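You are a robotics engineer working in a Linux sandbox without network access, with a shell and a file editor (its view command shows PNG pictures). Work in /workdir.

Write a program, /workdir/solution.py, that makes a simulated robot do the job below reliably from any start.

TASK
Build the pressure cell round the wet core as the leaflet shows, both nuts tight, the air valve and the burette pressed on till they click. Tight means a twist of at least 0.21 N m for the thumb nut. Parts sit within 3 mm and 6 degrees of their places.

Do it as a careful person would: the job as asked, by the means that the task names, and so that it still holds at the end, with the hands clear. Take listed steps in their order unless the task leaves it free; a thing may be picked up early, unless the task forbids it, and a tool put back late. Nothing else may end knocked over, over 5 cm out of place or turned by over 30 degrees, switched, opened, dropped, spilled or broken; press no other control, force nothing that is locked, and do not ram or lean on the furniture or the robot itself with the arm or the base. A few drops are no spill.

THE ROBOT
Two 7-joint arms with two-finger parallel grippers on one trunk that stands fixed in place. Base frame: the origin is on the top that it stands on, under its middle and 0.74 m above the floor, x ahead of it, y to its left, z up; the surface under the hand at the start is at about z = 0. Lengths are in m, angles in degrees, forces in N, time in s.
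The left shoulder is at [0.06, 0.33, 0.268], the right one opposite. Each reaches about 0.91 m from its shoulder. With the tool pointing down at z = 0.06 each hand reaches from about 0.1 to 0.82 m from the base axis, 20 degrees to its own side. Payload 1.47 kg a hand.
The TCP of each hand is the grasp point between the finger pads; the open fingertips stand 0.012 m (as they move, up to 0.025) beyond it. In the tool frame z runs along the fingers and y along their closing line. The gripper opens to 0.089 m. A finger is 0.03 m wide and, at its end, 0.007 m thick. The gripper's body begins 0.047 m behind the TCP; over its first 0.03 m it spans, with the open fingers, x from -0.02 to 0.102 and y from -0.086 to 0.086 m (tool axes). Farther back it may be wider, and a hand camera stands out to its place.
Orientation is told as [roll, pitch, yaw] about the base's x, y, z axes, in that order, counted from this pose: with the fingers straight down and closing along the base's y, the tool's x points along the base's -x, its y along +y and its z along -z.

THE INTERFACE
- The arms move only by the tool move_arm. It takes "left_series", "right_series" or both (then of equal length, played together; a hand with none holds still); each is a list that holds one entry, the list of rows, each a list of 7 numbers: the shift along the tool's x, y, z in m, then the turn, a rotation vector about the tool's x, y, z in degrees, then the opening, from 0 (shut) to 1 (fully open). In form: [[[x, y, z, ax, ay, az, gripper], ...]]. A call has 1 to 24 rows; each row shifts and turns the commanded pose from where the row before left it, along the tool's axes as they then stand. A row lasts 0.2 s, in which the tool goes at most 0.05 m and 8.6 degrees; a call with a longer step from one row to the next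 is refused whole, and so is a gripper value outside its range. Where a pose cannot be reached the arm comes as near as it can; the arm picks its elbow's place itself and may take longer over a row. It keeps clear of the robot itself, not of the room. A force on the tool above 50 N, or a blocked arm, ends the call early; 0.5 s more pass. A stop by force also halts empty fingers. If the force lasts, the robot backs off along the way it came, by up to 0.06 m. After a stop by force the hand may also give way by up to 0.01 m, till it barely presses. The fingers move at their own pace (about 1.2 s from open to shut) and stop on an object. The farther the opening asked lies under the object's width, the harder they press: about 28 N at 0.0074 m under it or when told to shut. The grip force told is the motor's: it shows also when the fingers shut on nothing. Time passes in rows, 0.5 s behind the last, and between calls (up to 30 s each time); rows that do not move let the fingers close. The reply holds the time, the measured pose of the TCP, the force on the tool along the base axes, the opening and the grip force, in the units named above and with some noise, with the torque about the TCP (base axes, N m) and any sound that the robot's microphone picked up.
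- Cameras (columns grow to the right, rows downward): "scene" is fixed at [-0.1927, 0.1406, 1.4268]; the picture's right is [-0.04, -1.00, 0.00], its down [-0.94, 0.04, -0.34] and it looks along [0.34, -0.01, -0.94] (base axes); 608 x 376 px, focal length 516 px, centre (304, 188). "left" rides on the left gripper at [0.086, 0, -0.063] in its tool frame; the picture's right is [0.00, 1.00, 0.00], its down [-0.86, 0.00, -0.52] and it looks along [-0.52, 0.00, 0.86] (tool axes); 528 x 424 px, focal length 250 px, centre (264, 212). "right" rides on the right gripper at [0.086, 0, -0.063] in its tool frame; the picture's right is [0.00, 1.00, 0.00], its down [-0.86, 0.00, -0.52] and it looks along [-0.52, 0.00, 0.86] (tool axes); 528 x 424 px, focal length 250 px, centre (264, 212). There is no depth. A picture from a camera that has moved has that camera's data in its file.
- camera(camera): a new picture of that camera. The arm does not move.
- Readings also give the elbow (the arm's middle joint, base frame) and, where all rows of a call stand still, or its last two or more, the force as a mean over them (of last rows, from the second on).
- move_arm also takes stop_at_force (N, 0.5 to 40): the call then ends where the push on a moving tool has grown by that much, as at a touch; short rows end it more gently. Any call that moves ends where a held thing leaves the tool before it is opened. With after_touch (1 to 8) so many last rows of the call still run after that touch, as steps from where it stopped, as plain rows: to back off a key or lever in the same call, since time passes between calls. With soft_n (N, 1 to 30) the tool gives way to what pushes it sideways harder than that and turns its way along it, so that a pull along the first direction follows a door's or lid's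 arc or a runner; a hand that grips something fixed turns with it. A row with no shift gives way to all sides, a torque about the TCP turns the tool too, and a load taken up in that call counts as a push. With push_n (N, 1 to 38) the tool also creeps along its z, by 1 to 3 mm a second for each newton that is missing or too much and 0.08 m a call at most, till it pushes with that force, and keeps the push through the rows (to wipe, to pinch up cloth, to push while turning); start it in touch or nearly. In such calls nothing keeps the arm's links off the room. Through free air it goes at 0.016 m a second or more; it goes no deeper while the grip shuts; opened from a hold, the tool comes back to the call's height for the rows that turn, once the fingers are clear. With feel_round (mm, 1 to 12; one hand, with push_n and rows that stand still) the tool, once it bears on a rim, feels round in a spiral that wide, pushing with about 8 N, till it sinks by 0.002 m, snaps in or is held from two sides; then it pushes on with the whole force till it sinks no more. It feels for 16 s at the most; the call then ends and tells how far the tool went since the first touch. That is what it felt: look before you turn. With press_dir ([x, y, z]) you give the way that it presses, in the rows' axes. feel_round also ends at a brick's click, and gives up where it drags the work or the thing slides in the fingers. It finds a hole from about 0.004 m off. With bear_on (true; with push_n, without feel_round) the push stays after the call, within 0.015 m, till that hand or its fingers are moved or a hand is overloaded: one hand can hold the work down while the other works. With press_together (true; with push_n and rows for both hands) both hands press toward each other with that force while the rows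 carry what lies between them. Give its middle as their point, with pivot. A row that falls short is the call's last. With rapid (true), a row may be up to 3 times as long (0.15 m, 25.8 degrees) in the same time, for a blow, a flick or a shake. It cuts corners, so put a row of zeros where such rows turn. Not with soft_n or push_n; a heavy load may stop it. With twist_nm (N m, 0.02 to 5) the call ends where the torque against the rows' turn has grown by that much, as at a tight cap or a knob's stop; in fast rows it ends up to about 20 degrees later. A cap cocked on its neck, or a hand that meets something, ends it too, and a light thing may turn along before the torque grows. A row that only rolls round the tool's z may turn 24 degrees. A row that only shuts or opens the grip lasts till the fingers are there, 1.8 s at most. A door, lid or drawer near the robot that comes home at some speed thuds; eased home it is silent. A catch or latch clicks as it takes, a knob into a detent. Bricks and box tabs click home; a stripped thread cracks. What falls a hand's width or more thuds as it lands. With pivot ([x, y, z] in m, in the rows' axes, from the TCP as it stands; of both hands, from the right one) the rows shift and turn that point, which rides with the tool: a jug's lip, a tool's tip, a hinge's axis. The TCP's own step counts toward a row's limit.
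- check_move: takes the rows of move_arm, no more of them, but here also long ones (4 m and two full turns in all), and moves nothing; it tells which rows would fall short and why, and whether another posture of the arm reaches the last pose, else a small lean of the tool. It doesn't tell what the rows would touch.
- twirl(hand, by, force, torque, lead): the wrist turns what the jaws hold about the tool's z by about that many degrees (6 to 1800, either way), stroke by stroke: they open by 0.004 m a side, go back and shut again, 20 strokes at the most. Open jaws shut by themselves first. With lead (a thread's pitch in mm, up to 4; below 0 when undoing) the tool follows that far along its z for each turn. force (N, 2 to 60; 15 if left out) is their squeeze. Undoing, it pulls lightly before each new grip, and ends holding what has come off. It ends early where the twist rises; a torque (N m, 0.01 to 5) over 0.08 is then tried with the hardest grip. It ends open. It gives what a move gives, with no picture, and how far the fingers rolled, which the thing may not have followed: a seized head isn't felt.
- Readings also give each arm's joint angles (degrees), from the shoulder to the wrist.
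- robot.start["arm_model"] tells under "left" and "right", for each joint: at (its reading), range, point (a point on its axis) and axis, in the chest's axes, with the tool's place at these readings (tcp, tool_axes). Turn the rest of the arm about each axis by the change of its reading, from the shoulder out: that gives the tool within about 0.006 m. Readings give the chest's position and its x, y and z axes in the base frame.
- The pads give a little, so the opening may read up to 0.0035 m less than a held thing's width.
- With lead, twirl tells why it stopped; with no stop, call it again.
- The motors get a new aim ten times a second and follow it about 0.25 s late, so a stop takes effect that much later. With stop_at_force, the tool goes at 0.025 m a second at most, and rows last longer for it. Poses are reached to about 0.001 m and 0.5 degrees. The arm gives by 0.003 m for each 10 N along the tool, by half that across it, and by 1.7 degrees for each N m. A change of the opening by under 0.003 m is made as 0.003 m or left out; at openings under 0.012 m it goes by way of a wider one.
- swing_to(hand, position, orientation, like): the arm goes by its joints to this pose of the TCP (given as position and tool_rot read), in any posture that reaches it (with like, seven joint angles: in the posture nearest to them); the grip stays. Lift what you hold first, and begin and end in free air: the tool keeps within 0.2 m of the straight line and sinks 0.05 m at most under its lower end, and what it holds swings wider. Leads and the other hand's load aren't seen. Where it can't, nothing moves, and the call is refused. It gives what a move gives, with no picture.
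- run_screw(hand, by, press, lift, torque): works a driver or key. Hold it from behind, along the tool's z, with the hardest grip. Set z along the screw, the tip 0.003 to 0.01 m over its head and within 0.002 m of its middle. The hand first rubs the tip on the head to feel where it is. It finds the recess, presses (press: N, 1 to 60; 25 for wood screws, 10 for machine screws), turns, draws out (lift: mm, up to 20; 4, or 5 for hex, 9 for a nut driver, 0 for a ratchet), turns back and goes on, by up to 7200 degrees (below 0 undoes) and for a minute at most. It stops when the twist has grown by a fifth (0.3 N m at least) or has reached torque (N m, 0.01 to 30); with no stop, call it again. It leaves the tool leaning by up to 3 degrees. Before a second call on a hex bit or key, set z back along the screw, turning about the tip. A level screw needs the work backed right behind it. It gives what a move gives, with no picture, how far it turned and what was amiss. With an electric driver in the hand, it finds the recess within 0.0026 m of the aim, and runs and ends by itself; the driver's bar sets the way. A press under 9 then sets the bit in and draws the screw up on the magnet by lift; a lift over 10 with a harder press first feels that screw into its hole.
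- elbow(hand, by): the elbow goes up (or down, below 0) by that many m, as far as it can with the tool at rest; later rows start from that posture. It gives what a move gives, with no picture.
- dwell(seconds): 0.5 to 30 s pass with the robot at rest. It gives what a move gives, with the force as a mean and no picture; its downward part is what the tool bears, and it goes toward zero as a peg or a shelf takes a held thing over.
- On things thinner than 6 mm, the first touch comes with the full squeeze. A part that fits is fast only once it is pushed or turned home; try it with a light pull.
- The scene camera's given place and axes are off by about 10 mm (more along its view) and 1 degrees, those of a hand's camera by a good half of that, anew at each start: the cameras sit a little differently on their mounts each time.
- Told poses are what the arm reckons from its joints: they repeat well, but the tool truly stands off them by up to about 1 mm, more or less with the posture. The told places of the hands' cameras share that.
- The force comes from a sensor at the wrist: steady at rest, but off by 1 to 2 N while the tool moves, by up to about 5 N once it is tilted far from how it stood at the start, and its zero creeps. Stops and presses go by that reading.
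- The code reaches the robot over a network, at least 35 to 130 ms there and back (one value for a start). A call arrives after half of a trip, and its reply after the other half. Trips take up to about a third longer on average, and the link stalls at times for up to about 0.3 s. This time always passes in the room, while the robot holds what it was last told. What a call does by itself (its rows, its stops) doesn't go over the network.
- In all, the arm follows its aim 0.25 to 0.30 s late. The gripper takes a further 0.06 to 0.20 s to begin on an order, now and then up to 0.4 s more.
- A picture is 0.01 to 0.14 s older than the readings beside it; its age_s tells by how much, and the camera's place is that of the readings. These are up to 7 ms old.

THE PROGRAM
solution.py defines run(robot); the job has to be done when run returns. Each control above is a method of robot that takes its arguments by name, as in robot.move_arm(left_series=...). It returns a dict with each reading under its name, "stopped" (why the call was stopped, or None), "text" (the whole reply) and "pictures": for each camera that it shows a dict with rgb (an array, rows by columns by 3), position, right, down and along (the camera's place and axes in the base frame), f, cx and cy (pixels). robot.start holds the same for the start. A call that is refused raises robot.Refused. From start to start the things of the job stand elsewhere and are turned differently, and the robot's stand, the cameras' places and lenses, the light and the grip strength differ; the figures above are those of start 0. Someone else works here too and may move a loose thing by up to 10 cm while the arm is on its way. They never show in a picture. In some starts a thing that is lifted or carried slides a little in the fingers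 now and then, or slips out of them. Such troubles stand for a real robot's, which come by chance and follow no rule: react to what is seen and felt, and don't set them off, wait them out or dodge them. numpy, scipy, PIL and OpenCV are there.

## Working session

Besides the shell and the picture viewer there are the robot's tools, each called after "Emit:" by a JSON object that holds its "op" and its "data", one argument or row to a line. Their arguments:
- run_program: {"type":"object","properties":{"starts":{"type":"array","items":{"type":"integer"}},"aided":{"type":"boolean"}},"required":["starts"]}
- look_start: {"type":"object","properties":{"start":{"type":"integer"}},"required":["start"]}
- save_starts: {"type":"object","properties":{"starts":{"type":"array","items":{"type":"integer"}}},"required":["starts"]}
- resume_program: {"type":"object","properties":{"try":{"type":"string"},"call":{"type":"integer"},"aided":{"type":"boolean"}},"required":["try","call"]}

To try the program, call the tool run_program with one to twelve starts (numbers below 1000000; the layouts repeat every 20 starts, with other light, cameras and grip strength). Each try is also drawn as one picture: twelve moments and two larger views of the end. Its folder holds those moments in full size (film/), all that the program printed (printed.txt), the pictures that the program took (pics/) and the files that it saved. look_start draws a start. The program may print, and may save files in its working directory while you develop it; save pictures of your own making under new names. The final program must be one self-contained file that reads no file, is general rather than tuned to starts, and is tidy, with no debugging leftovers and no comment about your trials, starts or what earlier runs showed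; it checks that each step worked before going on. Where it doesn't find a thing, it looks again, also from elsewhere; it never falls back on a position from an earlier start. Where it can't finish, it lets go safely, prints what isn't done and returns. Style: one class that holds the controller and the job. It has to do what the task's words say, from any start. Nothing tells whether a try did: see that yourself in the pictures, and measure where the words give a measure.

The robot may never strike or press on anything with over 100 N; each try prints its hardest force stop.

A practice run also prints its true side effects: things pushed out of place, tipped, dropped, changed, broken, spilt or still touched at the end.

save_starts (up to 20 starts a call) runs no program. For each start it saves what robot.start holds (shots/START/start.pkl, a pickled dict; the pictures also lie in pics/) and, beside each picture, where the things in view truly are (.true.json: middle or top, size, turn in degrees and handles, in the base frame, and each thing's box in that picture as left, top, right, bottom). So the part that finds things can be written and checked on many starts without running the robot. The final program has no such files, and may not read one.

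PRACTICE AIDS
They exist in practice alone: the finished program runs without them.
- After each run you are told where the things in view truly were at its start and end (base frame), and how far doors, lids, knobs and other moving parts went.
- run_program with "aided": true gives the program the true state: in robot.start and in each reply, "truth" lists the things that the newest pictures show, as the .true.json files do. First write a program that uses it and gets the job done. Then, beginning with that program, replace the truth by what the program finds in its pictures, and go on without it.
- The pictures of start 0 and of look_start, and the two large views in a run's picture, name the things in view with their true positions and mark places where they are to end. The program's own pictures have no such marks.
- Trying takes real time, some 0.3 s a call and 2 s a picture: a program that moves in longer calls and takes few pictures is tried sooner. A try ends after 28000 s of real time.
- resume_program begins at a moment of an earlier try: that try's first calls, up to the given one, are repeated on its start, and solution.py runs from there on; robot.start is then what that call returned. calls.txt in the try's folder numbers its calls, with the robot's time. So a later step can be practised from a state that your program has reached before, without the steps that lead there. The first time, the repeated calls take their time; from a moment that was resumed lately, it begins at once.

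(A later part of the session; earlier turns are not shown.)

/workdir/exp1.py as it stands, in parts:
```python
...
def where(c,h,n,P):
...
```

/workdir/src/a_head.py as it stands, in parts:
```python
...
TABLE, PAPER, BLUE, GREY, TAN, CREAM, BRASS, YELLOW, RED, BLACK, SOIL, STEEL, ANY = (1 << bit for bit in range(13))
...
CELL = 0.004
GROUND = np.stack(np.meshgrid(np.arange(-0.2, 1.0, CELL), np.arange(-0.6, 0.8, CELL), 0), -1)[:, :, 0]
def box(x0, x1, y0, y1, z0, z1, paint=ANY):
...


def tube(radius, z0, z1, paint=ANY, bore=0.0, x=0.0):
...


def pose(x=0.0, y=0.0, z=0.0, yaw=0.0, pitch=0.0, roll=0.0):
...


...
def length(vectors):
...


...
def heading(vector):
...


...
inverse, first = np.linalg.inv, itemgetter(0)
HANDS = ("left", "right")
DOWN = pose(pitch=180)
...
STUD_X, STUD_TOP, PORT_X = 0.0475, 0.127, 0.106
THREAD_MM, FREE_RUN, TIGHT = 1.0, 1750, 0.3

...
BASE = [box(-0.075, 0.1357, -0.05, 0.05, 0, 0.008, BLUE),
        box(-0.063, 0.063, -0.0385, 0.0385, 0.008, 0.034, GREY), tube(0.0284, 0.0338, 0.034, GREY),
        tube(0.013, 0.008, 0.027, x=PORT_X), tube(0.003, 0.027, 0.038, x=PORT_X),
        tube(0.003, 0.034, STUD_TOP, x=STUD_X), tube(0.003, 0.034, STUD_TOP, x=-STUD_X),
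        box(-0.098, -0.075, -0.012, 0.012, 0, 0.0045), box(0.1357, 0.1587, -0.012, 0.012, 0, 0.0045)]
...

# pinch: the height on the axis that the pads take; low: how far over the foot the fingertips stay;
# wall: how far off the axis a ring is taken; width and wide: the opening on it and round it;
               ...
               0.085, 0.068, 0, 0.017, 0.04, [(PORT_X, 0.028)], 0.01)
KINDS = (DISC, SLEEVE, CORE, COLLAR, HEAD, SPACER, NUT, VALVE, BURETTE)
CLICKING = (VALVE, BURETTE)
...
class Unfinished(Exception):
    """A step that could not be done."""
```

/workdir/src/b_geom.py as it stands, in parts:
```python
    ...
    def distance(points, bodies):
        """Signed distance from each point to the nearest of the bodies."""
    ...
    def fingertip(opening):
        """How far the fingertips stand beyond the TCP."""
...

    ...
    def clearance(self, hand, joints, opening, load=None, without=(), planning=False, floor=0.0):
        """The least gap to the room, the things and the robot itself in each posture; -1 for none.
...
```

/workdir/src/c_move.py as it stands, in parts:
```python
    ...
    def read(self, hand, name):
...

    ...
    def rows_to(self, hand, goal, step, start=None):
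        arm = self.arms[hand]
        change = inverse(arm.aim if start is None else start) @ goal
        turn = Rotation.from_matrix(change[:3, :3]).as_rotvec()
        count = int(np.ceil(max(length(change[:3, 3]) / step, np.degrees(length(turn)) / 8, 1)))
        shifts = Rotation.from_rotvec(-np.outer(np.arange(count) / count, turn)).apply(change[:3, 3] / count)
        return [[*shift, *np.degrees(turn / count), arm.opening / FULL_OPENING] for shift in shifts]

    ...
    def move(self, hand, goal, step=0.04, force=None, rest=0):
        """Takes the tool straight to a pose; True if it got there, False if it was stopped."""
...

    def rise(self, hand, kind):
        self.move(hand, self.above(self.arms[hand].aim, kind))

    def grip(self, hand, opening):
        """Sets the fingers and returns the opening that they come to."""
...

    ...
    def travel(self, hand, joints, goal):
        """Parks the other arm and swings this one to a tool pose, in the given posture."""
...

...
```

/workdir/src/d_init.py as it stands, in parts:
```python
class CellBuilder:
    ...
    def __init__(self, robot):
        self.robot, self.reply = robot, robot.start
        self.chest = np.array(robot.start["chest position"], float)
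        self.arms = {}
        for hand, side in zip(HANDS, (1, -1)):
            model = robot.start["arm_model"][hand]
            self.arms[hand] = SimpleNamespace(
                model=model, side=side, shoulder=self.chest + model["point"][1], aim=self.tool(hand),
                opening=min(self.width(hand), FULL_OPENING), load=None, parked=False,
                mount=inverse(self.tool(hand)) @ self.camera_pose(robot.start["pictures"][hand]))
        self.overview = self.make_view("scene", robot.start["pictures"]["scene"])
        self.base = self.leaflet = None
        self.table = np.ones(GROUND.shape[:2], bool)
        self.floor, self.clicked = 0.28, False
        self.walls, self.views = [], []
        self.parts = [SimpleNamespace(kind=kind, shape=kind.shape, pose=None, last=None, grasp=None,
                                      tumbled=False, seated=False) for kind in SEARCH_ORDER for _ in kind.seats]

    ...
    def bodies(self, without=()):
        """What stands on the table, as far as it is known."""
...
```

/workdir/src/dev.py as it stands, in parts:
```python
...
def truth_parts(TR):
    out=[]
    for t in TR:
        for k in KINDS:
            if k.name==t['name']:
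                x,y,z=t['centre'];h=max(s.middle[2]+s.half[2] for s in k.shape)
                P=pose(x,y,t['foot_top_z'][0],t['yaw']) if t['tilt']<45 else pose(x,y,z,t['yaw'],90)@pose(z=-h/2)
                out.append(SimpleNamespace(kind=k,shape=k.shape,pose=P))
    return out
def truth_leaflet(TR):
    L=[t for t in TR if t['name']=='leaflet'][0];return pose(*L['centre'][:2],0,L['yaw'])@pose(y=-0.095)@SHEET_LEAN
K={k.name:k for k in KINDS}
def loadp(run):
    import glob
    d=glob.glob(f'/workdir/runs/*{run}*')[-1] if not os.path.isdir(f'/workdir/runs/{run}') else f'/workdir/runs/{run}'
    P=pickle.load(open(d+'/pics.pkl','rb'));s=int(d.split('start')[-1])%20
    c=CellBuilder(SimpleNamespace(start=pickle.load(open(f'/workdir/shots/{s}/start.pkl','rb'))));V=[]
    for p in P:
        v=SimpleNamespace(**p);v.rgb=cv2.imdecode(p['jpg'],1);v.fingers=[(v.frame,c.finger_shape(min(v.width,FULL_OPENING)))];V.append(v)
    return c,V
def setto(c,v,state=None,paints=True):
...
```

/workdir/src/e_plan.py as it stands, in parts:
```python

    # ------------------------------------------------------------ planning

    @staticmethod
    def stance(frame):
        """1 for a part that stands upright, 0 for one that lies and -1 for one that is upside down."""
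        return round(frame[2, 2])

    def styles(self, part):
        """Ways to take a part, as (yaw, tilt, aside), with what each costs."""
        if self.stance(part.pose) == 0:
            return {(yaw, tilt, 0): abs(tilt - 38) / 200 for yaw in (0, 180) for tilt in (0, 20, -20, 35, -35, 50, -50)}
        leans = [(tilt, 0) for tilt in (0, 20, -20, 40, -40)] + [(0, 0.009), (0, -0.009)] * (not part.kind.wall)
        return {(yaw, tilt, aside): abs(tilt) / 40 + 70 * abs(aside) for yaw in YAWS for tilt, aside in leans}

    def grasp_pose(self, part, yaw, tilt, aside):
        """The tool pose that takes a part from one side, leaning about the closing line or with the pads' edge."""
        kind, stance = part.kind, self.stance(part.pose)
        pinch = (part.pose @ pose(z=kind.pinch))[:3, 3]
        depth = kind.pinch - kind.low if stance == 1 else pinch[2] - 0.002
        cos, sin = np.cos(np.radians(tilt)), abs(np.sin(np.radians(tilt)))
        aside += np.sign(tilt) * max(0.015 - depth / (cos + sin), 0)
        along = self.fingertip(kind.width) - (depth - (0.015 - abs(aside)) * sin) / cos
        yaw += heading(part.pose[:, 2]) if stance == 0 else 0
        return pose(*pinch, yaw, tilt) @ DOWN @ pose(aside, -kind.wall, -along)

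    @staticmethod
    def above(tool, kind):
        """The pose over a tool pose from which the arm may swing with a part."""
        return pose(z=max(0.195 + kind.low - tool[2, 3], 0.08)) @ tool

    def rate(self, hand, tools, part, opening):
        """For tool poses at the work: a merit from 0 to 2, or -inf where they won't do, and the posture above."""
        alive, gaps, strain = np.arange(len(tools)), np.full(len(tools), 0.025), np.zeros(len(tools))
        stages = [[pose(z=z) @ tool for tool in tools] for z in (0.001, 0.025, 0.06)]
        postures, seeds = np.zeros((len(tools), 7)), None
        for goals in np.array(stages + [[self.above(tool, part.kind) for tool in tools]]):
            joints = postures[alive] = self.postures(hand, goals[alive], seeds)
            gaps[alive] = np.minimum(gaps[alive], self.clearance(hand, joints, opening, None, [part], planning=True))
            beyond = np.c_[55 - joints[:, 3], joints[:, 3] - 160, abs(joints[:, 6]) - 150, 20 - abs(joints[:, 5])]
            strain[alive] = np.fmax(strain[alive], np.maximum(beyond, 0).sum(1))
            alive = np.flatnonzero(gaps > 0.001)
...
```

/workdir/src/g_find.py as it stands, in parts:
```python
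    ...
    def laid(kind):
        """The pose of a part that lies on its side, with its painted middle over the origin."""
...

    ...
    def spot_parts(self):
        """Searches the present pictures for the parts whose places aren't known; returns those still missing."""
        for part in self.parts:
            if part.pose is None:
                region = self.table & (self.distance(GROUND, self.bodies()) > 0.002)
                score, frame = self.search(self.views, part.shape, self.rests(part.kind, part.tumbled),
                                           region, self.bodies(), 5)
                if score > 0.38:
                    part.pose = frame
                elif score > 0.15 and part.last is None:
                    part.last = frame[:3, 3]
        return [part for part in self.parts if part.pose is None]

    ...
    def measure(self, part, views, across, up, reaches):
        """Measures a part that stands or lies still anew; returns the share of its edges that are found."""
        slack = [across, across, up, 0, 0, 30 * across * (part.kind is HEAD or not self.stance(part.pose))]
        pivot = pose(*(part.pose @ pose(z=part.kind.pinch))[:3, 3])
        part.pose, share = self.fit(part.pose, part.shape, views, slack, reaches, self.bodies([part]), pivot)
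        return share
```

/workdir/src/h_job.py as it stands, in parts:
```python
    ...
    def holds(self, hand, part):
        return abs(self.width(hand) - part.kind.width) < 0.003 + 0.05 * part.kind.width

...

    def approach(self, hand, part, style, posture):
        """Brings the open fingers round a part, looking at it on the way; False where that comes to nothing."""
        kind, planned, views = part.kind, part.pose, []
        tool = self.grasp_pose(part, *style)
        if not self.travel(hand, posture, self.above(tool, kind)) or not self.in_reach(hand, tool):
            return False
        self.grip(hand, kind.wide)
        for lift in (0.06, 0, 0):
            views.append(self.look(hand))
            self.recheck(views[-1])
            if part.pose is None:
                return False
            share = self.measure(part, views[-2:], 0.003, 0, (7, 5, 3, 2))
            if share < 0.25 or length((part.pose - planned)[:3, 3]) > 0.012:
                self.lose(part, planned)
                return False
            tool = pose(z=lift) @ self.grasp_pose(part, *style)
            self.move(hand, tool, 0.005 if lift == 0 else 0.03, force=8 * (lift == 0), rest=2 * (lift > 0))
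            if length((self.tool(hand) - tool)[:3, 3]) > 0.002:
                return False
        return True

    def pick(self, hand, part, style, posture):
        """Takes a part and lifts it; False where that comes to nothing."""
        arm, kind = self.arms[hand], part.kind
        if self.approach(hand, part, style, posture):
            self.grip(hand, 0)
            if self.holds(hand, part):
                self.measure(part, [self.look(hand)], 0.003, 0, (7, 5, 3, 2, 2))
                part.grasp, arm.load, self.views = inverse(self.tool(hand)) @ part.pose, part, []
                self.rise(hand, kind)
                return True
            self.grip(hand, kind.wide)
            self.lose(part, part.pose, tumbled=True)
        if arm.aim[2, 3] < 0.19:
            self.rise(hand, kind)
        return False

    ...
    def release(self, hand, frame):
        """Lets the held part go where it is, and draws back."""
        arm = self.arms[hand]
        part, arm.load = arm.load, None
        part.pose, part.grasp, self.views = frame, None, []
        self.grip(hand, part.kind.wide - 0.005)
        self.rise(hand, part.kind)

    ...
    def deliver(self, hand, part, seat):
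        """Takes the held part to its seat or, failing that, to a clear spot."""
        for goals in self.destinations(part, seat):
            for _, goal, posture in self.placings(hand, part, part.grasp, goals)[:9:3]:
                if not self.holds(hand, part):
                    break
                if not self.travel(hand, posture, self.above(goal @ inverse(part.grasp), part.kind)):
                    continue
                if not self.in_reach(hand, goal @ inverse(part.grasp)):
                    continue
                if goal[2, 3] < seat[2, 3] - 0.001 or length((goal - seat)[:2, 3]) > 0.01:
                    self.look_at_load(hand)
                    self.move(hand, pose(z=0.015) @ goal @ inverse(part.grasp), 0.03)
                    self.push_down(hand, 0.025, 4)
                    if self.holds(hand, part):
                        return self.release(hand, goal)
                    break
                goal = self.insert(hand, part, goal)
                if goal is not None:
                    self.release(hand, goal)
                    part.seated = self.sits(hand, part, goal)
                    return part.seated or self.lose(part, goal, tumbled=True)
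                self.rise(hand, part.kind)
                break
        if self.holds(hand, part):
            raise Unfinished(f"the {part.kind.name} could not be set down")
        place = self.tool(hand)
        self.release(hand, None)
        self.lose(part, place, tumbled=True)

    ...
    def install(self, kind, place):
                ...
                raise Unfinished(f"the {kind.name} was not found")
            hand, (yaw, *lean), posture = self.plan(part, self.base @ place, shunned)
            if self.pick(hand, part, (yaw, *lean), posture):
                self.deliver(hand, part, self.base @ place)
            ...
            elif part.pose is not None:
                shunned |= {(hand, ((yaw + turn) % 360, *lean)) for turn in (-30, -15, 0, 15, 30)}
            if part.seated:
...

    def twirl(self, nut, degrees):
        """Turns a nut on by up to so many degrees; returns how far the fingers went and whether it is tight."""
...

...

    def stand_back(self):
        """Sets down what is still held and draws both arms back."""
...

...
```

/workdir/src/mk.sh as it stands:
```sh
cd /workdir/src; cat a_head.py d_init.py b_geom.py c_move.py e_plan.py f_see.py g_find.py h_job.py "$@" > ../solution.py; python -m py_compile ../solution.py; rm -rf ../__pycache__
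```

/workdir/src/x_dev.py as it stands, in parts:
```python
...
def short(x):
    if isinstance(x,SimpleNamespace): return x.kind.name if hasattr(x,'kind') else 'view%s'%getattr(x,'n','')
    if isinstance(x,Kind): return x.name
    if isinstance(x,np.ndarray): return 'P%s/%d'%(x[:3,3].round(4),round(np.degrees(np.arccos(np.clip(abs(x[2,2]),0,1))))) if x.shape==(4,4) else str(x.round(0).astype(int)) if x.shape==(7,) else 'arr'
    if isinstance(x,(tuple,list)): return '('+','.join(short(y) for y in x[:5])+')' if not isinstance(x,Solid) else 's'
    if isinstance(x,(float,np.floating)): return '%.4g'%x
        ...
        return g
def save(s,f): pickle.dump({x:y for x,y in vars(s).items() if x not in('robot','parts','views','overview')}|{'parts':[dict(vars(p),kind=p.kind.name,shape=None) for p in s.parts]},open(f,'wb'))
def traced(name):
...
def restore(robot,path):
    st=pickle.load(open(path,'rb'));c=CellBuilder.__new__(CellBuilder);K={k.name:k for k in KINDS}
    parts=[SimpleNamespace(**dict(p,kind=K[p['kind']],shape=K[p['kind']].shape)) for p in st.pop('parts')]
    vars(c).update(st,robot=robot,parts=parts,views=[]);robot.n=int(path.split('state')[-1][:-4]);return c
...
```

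View /workdir/v/m.png

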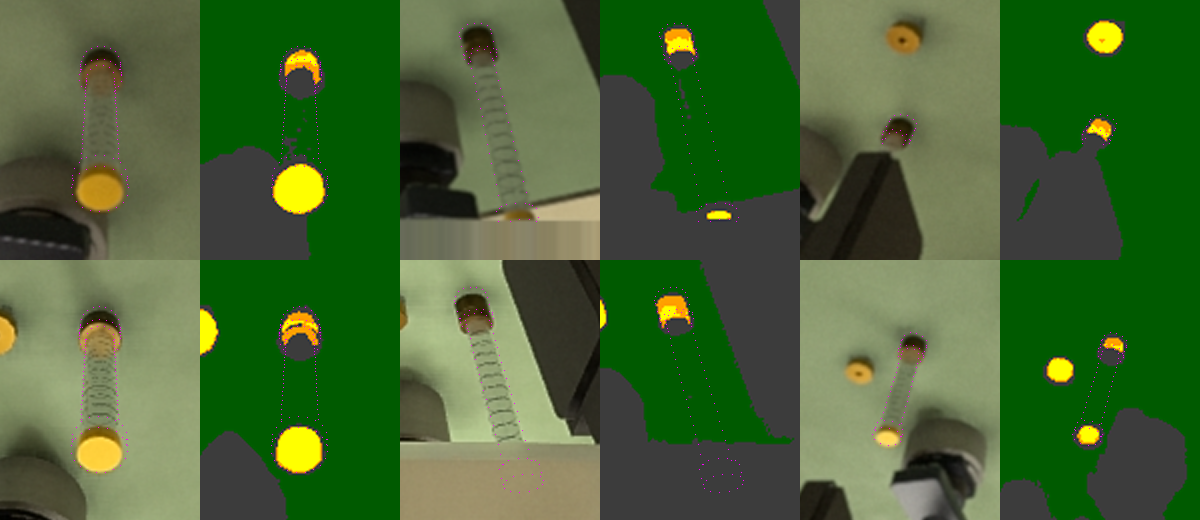

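```bash
cd /workdir/src && python - <<'E'
def sub(f,a,b,n=1):
    s=open(f).read();assert s.count(a)==n,(f,a,s.count(a));open(f,'w').write(s.replace(a,b))
s=open('a_head.py').read()
a=s.index('# pinch: the height');b=s.index('KINDS = (DISC')
s=s[:a]+'''# pinch: the height on the axis that the pads take; low: how far over the part's lowest point the fingertips
# stay; width and wide: the opening on it and round it; wall: how far off the axis a ring is taken;
# final: whether the part can go onto its seat in this hold, or only be shifted.
Hold = namedtuple("Hold", "pinch low width wide wall final", defaults=(0, True))
# yaw: the side from which the tool comes; tilt: its lean about the closing line; aside: its shift along the pads.
Style = namedtuple("Style", "hold yaw tilt aside", defaults=(0, 0))
# seats: (x, z) of its foot on the base; lead: how far over its seat it meets what it goes into or onto.
Kind = make_dataclass("Kind", "name shape hold seats lead".split(), eq=False)

DISC = Kind("porous disc", [tube(0.0268, 0, 0.0105, TAN)], Hold(0.008, 0.0055, 0.053, 0.067), [(0, 0.030)], 0.004)
SLEEVE = Kind("seal sleeve", [tube(0.030, 0, 0.0145, BLACK, 0.0278)],
              Hold(0.012, 0.0085, 0.007, 0.022, 0.0266), [(0, 0.034)], 0.0065)
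CORE = Kind("wet core", [tube(0.0267, 0, 0.050, STEEL), tube(0.025, 0.0499, 0.0503, SOIL)],
            Hold(0.036, 0.024, 0.053, 0.067), [(0, 0.041)], 0.0075)
COLLAR = Kind("seal collar", [tube(0.030, 0.0085, 0.013, RED, 0.0225), tube(0.030, 0, 0.0085, RED, 0.028)],
              Hold(0.011, 0.009, 0.013, 0.028, 0.0234), [(0, 0.0825)], 0.0085)
HEAD = Kind("cell head", [tube(0.030, 0, 0.012, CREAM), tube(0.014, 0.012, 0.026, CREAM),
                          tube(0.0048, 0.026, 0.036), box(-0.04, 0.04, -0.0065, 0.0065, 0.0004, 0.0116, CREAM),
                          *(tube(0.011, 0, 0.012, CREAM, 0.0036, x) for x in (STUD_X, -STUD_X))],
            Hold(0.02, 0.014, 0.028, 0.042), [(0, 0.096)], 0.031)
SPACER = Kind("spacer", [tube(0.010, 0, 0.0098, STEEL, 0.0036)],
              Hold(0.007, 0.002, 0.020, 0.034), [(STUD_X, 0.108), (-STUD_X, 0.108)], 0.019)
NUT = Kind("thumb nut", [tube(0.014, 0.005, 0.016, BRASS, 0.0032), tube(0.007, 0, 0.005, BRASS, 0.0032)],
           Hold(0.010, 0.003, 0.027, 0.041), [(STUD_X, 0.124), (-STUD_X, 0.124)], 0.003)
VALVE = Kind("air valve", [tube(0.011, 0, 0.028, BLUE), tube(0.006, 0.028, 0.033, BRASS),
                           tube(0.0034, 0.033, 0.045, BRASS)], Hold(0.024, 0.008, 0.022, 0.036), [(0, 0.122)], 0.01)
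BURETTE = Kind("burette", [tube(0.013, 0, 0.02, BRASS), tube(0.0087, 0.02, 0.12), tube(0.012, 0.12, 0.128, YELLOW)],
               Hold(0.085, 0.068, 0.017, 0.04), [(PORT_X, 0.028)], 0.01)
VALVE_BY_ENDS = Hold(0.0225, 0.002, 0.045, 0.057, final=False)
SHALLOW = (DISC, SLEEVE, COLLAR)
'''+s[b:]
open('a_head.py','w').write(s)
sub('d_init.py','pose=None, last=None, grasp=None,','hold=kind.hold, pose=None, last=None, grasp=None,')
sub('c_move.py','''    def rise(self, hand, kind):
        self.move(hand, self.above(self.arms[hand].aim, kind))''','''    def rise(self, hand, hold):
        self.move(hand, self.above(self.arms[hand].aim, hold))''')
sub('g_find.py','if score > 0.38:','if score > (0.27 if part.kind is BURETTE else 0.38):')
sub('g_find.py','part.kind.pinch','part.hold.pinch')
open('e_plan.py','w').write('''
    # ------------------------------------------------------------ planning

    @staticmethod
    def stance(frame):
        """1 for a part that stands upright, 0 for one that lies and -1 for one that is upside down."""
        return round(frame[2, 2])

    def styles(self, part):
        """Ways to take a part, with what each costs."""
        hold, stance = part.kind.hold, self.stance(part.pose)
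        deep = hold._replace(low=0.002)
        if stance == 0:
            ways = [(deep, 0, 0)]
            if part.kind is VALVE:
                ways += [(deep._replace(pinch=0.013, final=False), 0, 0.1), (VALVE_BY_ENDS, 90, 0.3),
                         (VALVE_BY_ENDS._replace(low=0.0085), 90, 0.5)]
            return {Style(each, yaw + turn, tilt): cost + abs(tilt - 38) / 200
                    for each, yaw, cost in ways for turn in (0, 180) for tilt in range(-50, 51, 5)}
        hold = hold if stance == 1 else deep
        leaning = deep._replace(final=False) if part.kind in SHALLOW else hold
        ways = [(hold, 0, 0)] + [(hold, 0, aside) for aside in (0.009, -0.009) if not hold.wall]
        ways += [(leaning, tilt, 0) for tilt in (15, -15, 30, -30, 45, -45)]
        return {Style(each, yaw, tilt, aside): abs(tilt) / 40 + 70 * abs(aside)
                for yaw in YAWS for each, tilt, aside in ways}

    def grasp_pose(self, part, style):
        """The tool pose that takes a part in this style."""
        (hold, yaw, tilt, aside), stance = style, self.stance(part.pose)
        pinch = (part.pose @ pose(z=hold.pinch))[:3, 3]
        depth = (hold.pinch if stance == 1 else pinch[2]) - hold.low
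        cos, sin = np.cos(np.radians(tilt)), abs(np.sin(np.radians(tilt)))
        aside += np.sign(tilt) * np.clip(0.015 - depth / (cos + sin), 0, 0.011)
        along = self.fingertip(hold.width) - (depth - (0.015 - abs(aside)) * sin) / cos
        yaw += heading(part.pose[:, 2]) if stance == 0 else 0
        return pose(*pinch, yaw, tilt) @ DOWN @ pose(aside, -hold.wall, -along)

    @staticmethod
    def above(tool, hold):
        """The pose over a tool pose from which the arm may swing with a part."""
        return pose(z=max(0.195 + hold.low - tool[2, 3], 0.08)) @ tool

    def rate(self, hand, tools, part, hold, opening):
        """For tool poses at the work: a merit up to 2, or -inf where they won't do, and the posture above."""
        alive, gaps, strain = np.arange(len(tools)), np.full(len(tools), 0.025), np.zeros(len(tools))
        stages = [[pose(z=z) @ tool for tool in tools] for z in (0.001, 0.025, 0.06)]
        postures, seeds = np.zeros((len(tools), 7)), None
        for goals in np.array(stages + [[self.above(tool, hold) for tool in tools]]):
            joints = postures[alive] = self.postures(hand, goals[alive], seeds)
            gaps[alive] = np.minimum(gaps[alive], self.clearance(hand, joints, opening, None, [part], planning=True))
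            beyond = np.c_[55 - joints[:, 3], joints[:, 3] - 160, abs(joints[:, 6]) - 150, 20 - abs(joints[:, 5])]
            strain[alive] = np.fmax(strain[alive], np.maximum(beyond, 0).sum(1))
            alive = np.flatnonzero(gaps > 0.001)
            seeds = postures[alive]
        effort = abs(np.nan_to_num(postures) - self.joints(hand)).max(1) / 2000
        return np.where(gaps > 0.001, 1 + gaps / 0.025 - strain / 100 - effort, -np.inf), postures

    def placings(self, hand, part, hold, grasp, goals):
        """(merit, goal, posture above it) for the goals at which a hand can set a part down, the best first."""
        tools = goals @ inverse(grasp)
        usable = (tools[:, 2, 2] < -0.4) & (hold.final | (self.distance(goals[:, :3, 3], [(self.base, BASE)]) > 0.07))
        if not usable.any():
            return []
        merits, postures = self.rate(hand, tools[usable], part, hold, hold.wide - 0.005)
        return sorted((row for row in zip(merits, goals[usable], postures) if row[0] > 0), key=first, reverse=True)

    def destinations(self, part, seat):
        """Yields sets of poses for a part: at its seat, and then at clear spots where it is easier to take."""
        yield np.array([seat @ pose(yaw=yaw) for yaw in ((0, 180) if part.kind is HEAD else YAWS)])
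        inside = CELL * cv2.distanceTransform(np.pad(self.table, 1).astype(np.uint8), cv2.DIST_L2, 3)[1:-1, 1:-1]
        merit = np.minimum(np.minimum(self.distance(GROUND, self.bodies([part])), inside - 0.05), 0.08)
        merit -= 0.15 * length(GROUND - self.base[:3, 3])
        for arm in self.arms.values():
            merit -= np.maximum(0.28 - length(GROUND - arm.shoulder * [1, 1, 0]), 0)
        spots = []
        for _ in range(3):
            spots.append(GROUND.reshape(-1, 3)[merit.argmax()])
            merit[length(GROUND - spots[-1]) < 0.1] = -np.inf
        yield np.array([pose(*spot, yaw) for spot in spots for yaw in YAWS])
        if self.stance(part.pose) < 1:
            yield np.array([pose(*spot, yaw) @ self.laid(part.kind) for spot in spots for yaw in YAWS])

    def plan(self, part, seat, shunned):
        """The hand and style to take a part with, so that it can be set down too, and the posture over it."""
        costs, options = self.styles(part), []
        for hand, hold in product(HANDS, {style.hold for style in costs}):
            styles = [style for style in costs if style.hold == hold and (hand, style) not in shunned]
            tools = [self.grasp_pose(part, style) for style in styles]
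            if styles:
                merits, postures = self.rate(hand, tools, part, hold, hold.wide)
                options += [(merit - costs[style] - 0.1 * self.arms[hand].parked, hand, style, tool, posture)
                            for merit, style, tool, posture in zip(merits, styles, tools, postures) if merit > -np.inf]
        options.sort(key=first, reverse=True)
        round_about = self.stance(part.pose) and part.kind is not HEAD
        for goals in self.destinations(part, seat):
            best, known = (-np.inf,), {}
            for merit, hand, style, tool, posture in options:
                key = hand, style._replace(yaw=0) if round_about else style
                if merit + 1.9 > best[0] and key not in known:
                    known[key] = self.placings(hand, part, style.hold, inverse(tool) @ part.pose, goals)
                    if known[key]:
                        best = max(best, (merit + known[key][0][0], hand, style, posture), key=first)
            if best[0] > -np.inf:
                return best[1:]
        raise Unfinished(f"no hand can take the {part.kind.name} where it is")
''')
sub('e_plan.py',"(hold.final | (self.distance(goals[:, :3, 3], [(self.base, BASE)]) > 0.07))","(hold.final | (goals[:, 2, 3] < 0.029))")
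s=open('h_job.py').read()
for a,b in [('part.kind.width','part.hold.width'),('self.grasp_pose(part, *style)','self.grasp_pose(part, style)'),
 ('kind, planned, views = part.kind, part.pose, []','part.hold, planned, views = style.hold, part.pose, []'),('self.above(tool, kind)','self.above(tool, part.hold)'),
 ('self.grip(hand, kind.wide)','self.grip(hand, part.hold.wide)'),('arm, kind = self.arms[hand], part.kind\n','arm = self.arms[hand]\n'),('self.rise(hand, kind)','self.rise(hand, part.hold)'),
 ('part.kind.pinch','part.hold.pinch'),('part.kind.wide','part.hold.wide'),('self.rise(hand, part.kind)','self.rise(hand, part.hold)'),
 ('self.placings(hand, part, part.grasp, goals)','self.placings(hand, part, part.hold, part.grasp, goals)'),('inverse(part.grasp), part.kind)','inverse(part.grasp), part.hold)'),
 ('hand, (yaw, *lean), posture =','hand, style, posture ='),('part, (yaw, *lean), posture','part, style, posture'),
 ('{(hand, ((yaw + turn) % 360, *lean)) for turn in (-30, -15, 0, 15, 30)}','{(hand, style._replace(yaw=(style.yaw + turn) % 360, tilt=style.tilt + lean))\n                            for turn in (-30, -15, 0, 15, 30) for lean in (-5, 0, 5)}')]:
    assert a in s,a;s=s.replace(a,b)
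a=s.index('    def twirl');b=s.index('    def stand_back')
s=s[:a]+'''    def reach_nut(self, nut):
        """Brings a hand's open fingers round a nut on its stud; returns that hand and the posture over it."""
        styles = [Style(NUT.hold, yaw) for yaw in YAWS]
        tools, options = [self.grasp_pose(nut, style) for style in styles], []
        for hand in HANDS:
            merits, postures = self.rate(hand, tools, nut, NUT.hold, NUT.hold.wide)
            bonus = np.maximum(merits, 0).mean() - 0.15 * self.arms[hand].parked
            ways = [(merit + bonus - abs(posture[6]) / 300, hand, style, posture)
                    for merit, style, posture in zip(merits, styles, postures) if merit > 0]
            options += sorted(ways, key=first, reverse=True)[:6:3]
        for _, hand, style, posture in sorted(options, key=first, reverse=True):
            if self.approach(hand, nut, style, posture):
                return hand, posture, self.grasp_pose(nut, style)
            self.rise(hand, NUT.hold)
            if nut.pose is None:
                break
        raise Unfinished("a thumb nut could not be reached")

    def twirl(self, nut, degrees):
        """Turns a nut on by up to so many degrees; returns how far the fingers went and whether it is tight."""
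        if nut.reach is None:
            hand, posture, tool = self.reach_nut(nut)
        else:
            hand, posture, tool = nut.reach
            if not (self.travel(hand, posture, self.above(tool, NUT.hold))
                    and self.move(hand, pose(z=0.02) @ tool) and self.move(hand, tool, 0.005, force=8)):
                raise Unfinished("a thumb nut could not be reached")
        rolled, stopped = 0, None
        while degrees - rolled > 20 and not stopped:
            self.reply = self.robot.twirl(hand=hand, by=degrees - rolled, force=20, torque=TIGHT, lead=THREAD_MM)
            rolled, stopped = rolled + abs(self.reply["fingers rolled"]), self.reply["stopped"]
        sunk = pose(z=-rolled / 360 * THREAD_MM / 1000)
        nut.pose, nut.reach = sunk @ nut.pose, (hand, posture, sunk @ tool)
        self.arms[hand].aim = self.tool(hand)
        self.grip(hand, NUT.hold.wide)
        self.rise(hand, NUT.hold)
        return rolled, stopped

    def tighten(self):
        """Runs both nuts down evenly, so that the head stays level, till neither turns any more."""
        nuts = [part for part in self.parts if part.kind is NUT]
        for nut in nuts:
            self.twirl(nut, FREE_RUN)
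        for _ in range(8):
            results = [self.twirl(nut, 240) for nut in nuts]
            if all(stopped and rolled < 60 for rolled, stopped in results):
                return
        raise Unfinished("the thumb nuts did not come tight")

'''+s[b:]
open('h_job.py','w').write(s)
sub('d_init.py','tumbled=False, seated=False)','reach=None, tumbled=False, seated=False)')
sub('a_head.py','1.0, 1750, 0.3','1.0, 1900, 0.3')
sub('dev.py',"SimpleNamespace(**dict(p,kind=K[p['kind']],shape=K[p['kind']].shape))","SimpleNamespace(**dict(p,kind=K[p['kind']],shape=K[p['kind']].shape,hold=K[p['kind']].hold))")
sub('x_dev.py',"[dict(vars(p),kind=p.kind.name,shape=None) for p in s.parts]","[dict(vars(p),kind=p.kind.name,shape=None,hold=None) for p in s.parts]")
sub('x_dev.py',"shape=K[p['kind']].shape))","shape=K[p['kind']].shape,hold=K[p['kind']].hold))")
sub('x_dev.py',"    if isinstance(x,Kind): return x.name","    if isinstance(x,Kind): return x.name\n    if isinstance(x,Style): return 'S(%s%d,%d,%g)'%('' if x.hold.final else 'w%g,low%g,'%(x.hold.width,x.hold.low),x.yaw,x.tilt,x.aside)\n    if isinstance(x,set): return str(len(x))")
s=open('t14.py').read();a=s.index("    for k in KINDS:")
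open('t14.py','w').write(s[:a]+'''    for k in KINDS:
        for p,(x,z) in zip([p for p in c.parts if p.kind is k],k.seats):
            seat=c.base@pose(x,0,z)
            for n in range(4):
              t=time.time()
              try:
                h,st,q=c.plan(p,seat,set());T=c.grasp_pose(p,st)
                for j,goals in enumerate(c.destinations(p,seat)):
                    pl=c.placings(h,p,st.hold,inverse(T)@p.pose,goals)
                    if pl: break
                m=c.rate(h,[T],p,st.hold,st.hold.wide)[0][0]
                if j or n or m<1.3 or pl[0][0]<1.3 or (abs(st.tilt)>20 and k is not VALVE): print('  ',k.name,p.pose[:2,3].round(2),h,st.hold.pinch,st.hold.low,st[1:],round(m,2),'->',j,pl[0][1][:2,3].round(2) if j else '',len(pl),round(pl[0][0],2),round(time.time()-t,1))
                p.pose=pl[0][1]
                if j==0: break
              except Unfinished as e: print('  ',e,p.pose[:2,3]);break
            p.pose=seat;p.seated=True
''')
E
(python t14.py 40 41 42 43 44 45 46 47 48 49 > o1.txt 2>&1 &  python t14.py 51 52 53 54 55 56 57 58 59 > o2.txt 2>&1; wait); cat o1.txt o2.txt
```

```text
40 [0.4135 0.1808] -135.07278937647473
   porous disc [0.22 0.13] right 0.008 0.0055 (15, 0, 0) 1.99 -> 0  13 1.27 1.1
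   seal collar [0.73 0.2 ] left 0.011 0.009 (195, 0, 0) 1.91 -> 0  18 1.13 0.5
   spacer [0.11 0.22] left 0.007 0.002 (105, -30, 0) 1.79 -> 0  23 1.83 0.6
41 [0.414  0.1803] -134.94463021471563
   porous disc [0.64 0.32] left 0.008 0.0055 (270, 0, 0) 1.97 -> 0  14 1.25 0.8
   seal sleeve [0.44 0.38] left 0.012 0.0085 (285, 0, 0) 1.97 -> 0  14 1.29 0.6
   seal collar [0.57 0.23] left 0.011 0.009 (240, 0, 0) 1.97 -> 0  18 1.1 0.8
42 [0.4135 0.1807] -135.05343531562502
   porous disc [0.3  0.25] right 0.008 0.0055 (30, 0, 0) 1.98 -> 0  13 1.28 1.1
   seal sleeve [0.6  0.45] left 0.012 0.0085 (300, 0, 0) 1.98 -> 0  14 1.29 0.7
   seal collar [0.76 0.22] left 0.011 0.009 (255, 0, 0) 1.87 -> 0  18 1.1 0.6
   spacer [0.11 0.19] left 0.007 0.002 (120, -30, 0) 1.87 -> 0  23 1.81 0.5
43 [0.4136 0.1801] -135.0167523323367
   porous disc [0.52 0.17] left 0.008 0.0055 (180, 0, 0) 1.94 -> 0  14 1.24 0.7
   seal sleeve [0.64 0.47] left 0.012 0.0085 (240, 0, 0) 1.96 -> 0  14 1.27 0.6
   seal collar [0.37 0.42] left 0.011 0.009 (210, 0, 0) 1.95 -> 0  18 1.08 0.7
44 [0.4139 0.1805] -135.02461375704866
   porous disc [0.52 0.13] right 0.008 0.0055 (345, 0, 0) 1.99 -> 0  13 1.28 1.0
   seal sleeve [0.7  0.48] left 0.012 0.0085 (285, 0, 0) 1.97 -> 0  14 1.29 0.5
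   seal collar [0.64 0.28] left 0.011 0.009 (285, 0, 0) 1.97 -> 0  18 1.1 0.6
   air valve [0.45 0.03] left 0.024 0.002 (0, 25, 0) 1.01 -> 0  8 1.45 1.0
45 [0.3434 0.1094] -135.20108154271455
   porous disc [ 0.37 -0.01] left 0.008 0.0055 (345, 0, 0) 1.99 -> 0  14 1.28 0.8
   seal collar [0.56 0.26] left 0.011 0.009 (30, 0, 0) 1.98 -> 0  18 1.13 0.8
   spacer [ 0.16 -0.21] left 0.007 0.002 (180, -30, 0) 1.89 -> 0  23 1.83 0.8
   thumb nut [ 0.07 -0.11] left 0.01 0.003 (345, 0, 0) 1.26 -> 0  23 1.99 0.5
   thumb nut [ 0.05 -0.18] right 0.01 0.003 (315, -30, 0) 1.84 -> 0  18 1.98 0.6
46 [0.4134 0.1806] -134.95148268986173
   porous disc [0.53 0.42] left 0.008 0.0055 (45, 0, 0) 1.95 -> 0  14 1.27 0.8
   seal collar [0.59 0.35] left 0.011 0.009 (45, 0, 0) 1.96 -> 0  18 1.12 0.7
47 [0.414  0.1808] -134.99334692190854
   porous disc [0.35 0.25] right 0.008 0.0055 (330, 0, 0) 1.97 -> 0  13 1.28 0.8
   seal sleeve [0.67 0.25] left 0.012 0.0085 (270, 0, 0) 1.97 -> 0  14 1.29 0.6
   seal collar [0.52 0.13] right 0.011 0.009 (15, 0, 0) 1.97 -> 0  16 1.13 0.8
48 [0.3429 0.1101] -134.91076921652382
   porous disc [0.45 0.1 ] left 0.008 0.0055 (120, 0, 0) 1.94 -> 0  14 1.28 1.1
   seal collar [0.23 0.34] right 0.011 0.002 (120, -15, 0) 1.87 -> 1 [0.51 0.1 ] 54 1.98 1.2
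   seal collar [0.51 0.1 ] right 0.011 0.009 (330, 0, 0) 1.98 -> 0  17 1.13 0.8
   spacer [ 0.12 -0.13] left 0.007 0.002 (180, -30, 0) 1.9 -> 0  23 1.83 0.6
   air valve [0.37 0.21] left 0.0225 0.0085 (90, 50, 0) 1.81 -> 2 [0.42 0.03] 33 1.97 1.1
   air valve [0.42 0.03] right 0.024 0.002 (0, 25, 0) 1.77 -> 0  5 1.48 1.0
49 [0.4143 0.1805] -134.953079183484
   porous disc [0.48 0.3 ] left 0.008 0.0055 (105, 0, 0) 1.96 -> 0  14 1.27 0.8
   seal collar [0.28 0.39] left 0.011 0.009 (105, 0, 0) 1.84 -> 0  18 1.12 0.6
51 [0.4137 0.1805] -135.1491679730579
   porous disc [0.51 0.34] left 0.008 0.0055 (330, 0, 0) 1.97 -> 0  14 1.26 0.8
   seal sleeve [0.39 0.35] left 0.012 0.0085 (330, 0, 0) 1.96 -> 0  14 1.29 0.7
   seal collar [0.49 0.1 ] right 0.011 0.009 (90, 0, 0) 1.99 -> 0  16 1.13 0.8
   spacer [ 0.24 -0.06] right 0.007 0.002 (165, -30, 0) 1.96 -> 0  13 1.84 1.2
52 [0.4132 0.181 ] -135.0377997130463
   porous disc [0.6  0.44] left 0.008 0.0055 (255, 0, 0) 1.97 -> 0  14 1.26 0.8
   seal sleeve [0.67 0.24] left 0.012 0.0085 (255, 0, 0) 1.96 -> 0  14 1.29 0.6
   seal collar [0.53 0.14] right 0.011 0.009 (75, 0, 0) 1.94 -> 0  16 1.13 0.9
   thumb nut [ 0.31 -0.04] right 0.01 0.003 (180, -30, 0) 1.95 -> 0  18 1.98 0.9
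   thumb nut [0.34 0.2 ] right 0.01 0.003 (315, -15, 0) 1.18 -> 0  13 1.99 0.7
   air valve [ 0.21 -0.11] left 0.024 0.002 (180, 40, 0) 1.87 -> 2 [0.57 0.17] 44 1.97 1.3
   air valve [0.57 0.17] left 0.024 0.002 (0, 45, 0) 1.87 -> 0  20 1.95 1.1
53 [0.4139 0.1805] -135.088749889344
   porous disc [0.47 0.41] left 0.008 0.0055 (330, 0, 0) 1.96 -> 0  14 1.27 0.7
   seal collar [0.61 0.41] left 0.011 0.009 (330, 0, 0) 1.96 -> 0  18 1.12 0.9
54 [0.2151 0.0702] -90.08584324081413
   porous disc [ 0.33 -0.07] left 0.008 0.0055 (135, 0, 0) 1.98 -> 0  13 1.23 1.1
   seal sleeve [0.23 0.32] right 0.012 0.002 (120, -15, 0) 1.95 -> 1 [ 0.34 -0.02] 58 1.96 1.2
   seal sleeve [ 0.34 -0.02] left 0.012 0.0085 (90, 0, 0) 1.98 -> 0  13 1.29 0.8
   seal collar [0.17 0.19] right 0.011 0.009 (45, 0, 0) 1.31 -> 0  17 1.11 0.6
55 [0.4148 0.1798] -135.17321647840723
   porous disc [0.53 0.43] left 0.008 0.0055 (330, 0, 0) 1.97 -> 0  14 1.26 0.6
   seal sleeve [0.4  0.36] left 0.012 0.0085 (270, 0, 0) 1.97 -> 0  14 1.29 0.6
   seal collar [0.68 0.32] left 0.011 0.009 (270, 0, 0) 1.96 -> 0  18 1.11 0.5
56 [0.2147 0.12  ] -89.82506865860972
   porous disc [0.13 0.52] left 0.008 0.002 (270, -15, 0) 1.83 -> 1 [ 0.28 -0.1 ] 53 1.97 1.0
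   porous disc [ 0.28 -0.1 ] right 0.008 0.0055 (105, 0, 0) 1.99 -> 0  13 1.29 0.9
   seal sleeve [0.35 0.39] left 0.012 0.0085 (150, 0, 0) 1.91 -> 0  13 1.18 0.6
   seal collar [0.11 0.23] left 0.011 0.002 (90, -30, 0) 1.48 -> 1 [ 0.28 -0.1 ] 48 1.97 1.0
   seal collar [ 0.28 -0.1 ] right 0.011 0.009 (105, 0, 0) 1.99 -> 0  16 1.14 0.9
   spacer [0.02 0.21] left 0.007 0.002 (60, -30, 0) 1.83 -> 0  16 1.79 0.6
   thumb nut [ 0.09 -0.01] right 0.01 0.003 (165, -30, 0) 1.9 -> 0  15 1.98 0.6
   air valve [0.3  0.12] right 0.013 0.002 (180, 40, 0) 1.72 -> 2 [ 0.33 -0.03] 38 1.97 1.1
   air valve [ 0.33 -0.03] right 0.024 0.002 (0, 25, 0) 1.82 -> 0  4 1.53 1.2
57 [0.2724 0.1099] -134.90842591556012
   porous disc [0.25 0.39] left 0.008 0.002 (75, 15, 0) 1.71 -> 1 [0.34 0.27] 66 1.97 1.0
   porous disc [0.34 0.27] right 0.008 0.0055 (105, 0, 0) 1.97 -> 0  13 1.26 1.0
   seal sleeve [0.56 0.31] left 0.012 0.0085 (315, 0, 0) 1.97 -> 0  14 1.23 0.5
   seal collar [0.22 0.19] right 0.011 0.009 (165, 0, 0) 1.97 -> 0  17 1.14 0.7
   cell head [-0.   0.2] left 0.02 0.014 (60, -30, 0) 1.86 -> 0  2 1.95 0.5
   spacer [ 0.33 -0.22] right 0.007 0.002 (75, -30, 0) 1.82 -> 0  23 1.8 0.5
   thumb nut [ 0.19 -0.28] left 0.01 0.003 (210, -30, 0) 1.96 -> 0  21 1.97 0.6
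58 [0.343  0.1809] -135.0463403922133
   porous disc [0.39 0.42] left 0.008 0.0055 (315, 0, 0) 1.97 -> 0  14 1.26 0.7
   seal sleeve [0.61 0.3 ] left 0.012 0.0085 (255, 0, 0) 1.97 -> 0  14 1.26 0.6
   seal collar [0.52 0.25] left 0.011 0.009 (315, 0, 0) 1.97 -> 0  18 1.11 0.8
   spacer [0.19 0.01] right 0.007 0.002 (285, -30, 0) 1.92 -> 0  23 1.81 1.0
   spacer [ 0.07 -0.02] right 0.007 0.002 (165, -30, 0) 1.24 -> 0  14 1.8 0.6
   air valve [0.45 0.19] right 0.0225 0.002 (90, 45, 0) 0.94 -> 2 [0.51 0.27] 12 1.89 1.0
   air valve [0.51 0.27] right 0.024 0.002 (0, 25, 0) 1.91 -> 0  4 1.53 0.9
59 [0.4131 0.1809] -135.09296520854966
   porous disc [0.38 0.28] left 0.008 0.0055 (285, 0, 0) 1.91 -> 0  14 1.27 0.9
   seal collar [0.65 0.37] left 0.011 0.009 (45, 0, 0) 1.96 -> 0  18 1.12 0.6
   thumb nut [0.43 0.1 ] left 0.01 0.003 (135, 0, 0) 1.02 -> 0  23 1.98 0.7
```

```bash
cd /workdir/src && sh mk.sh x_dev.py
```

```text
(no output)
```

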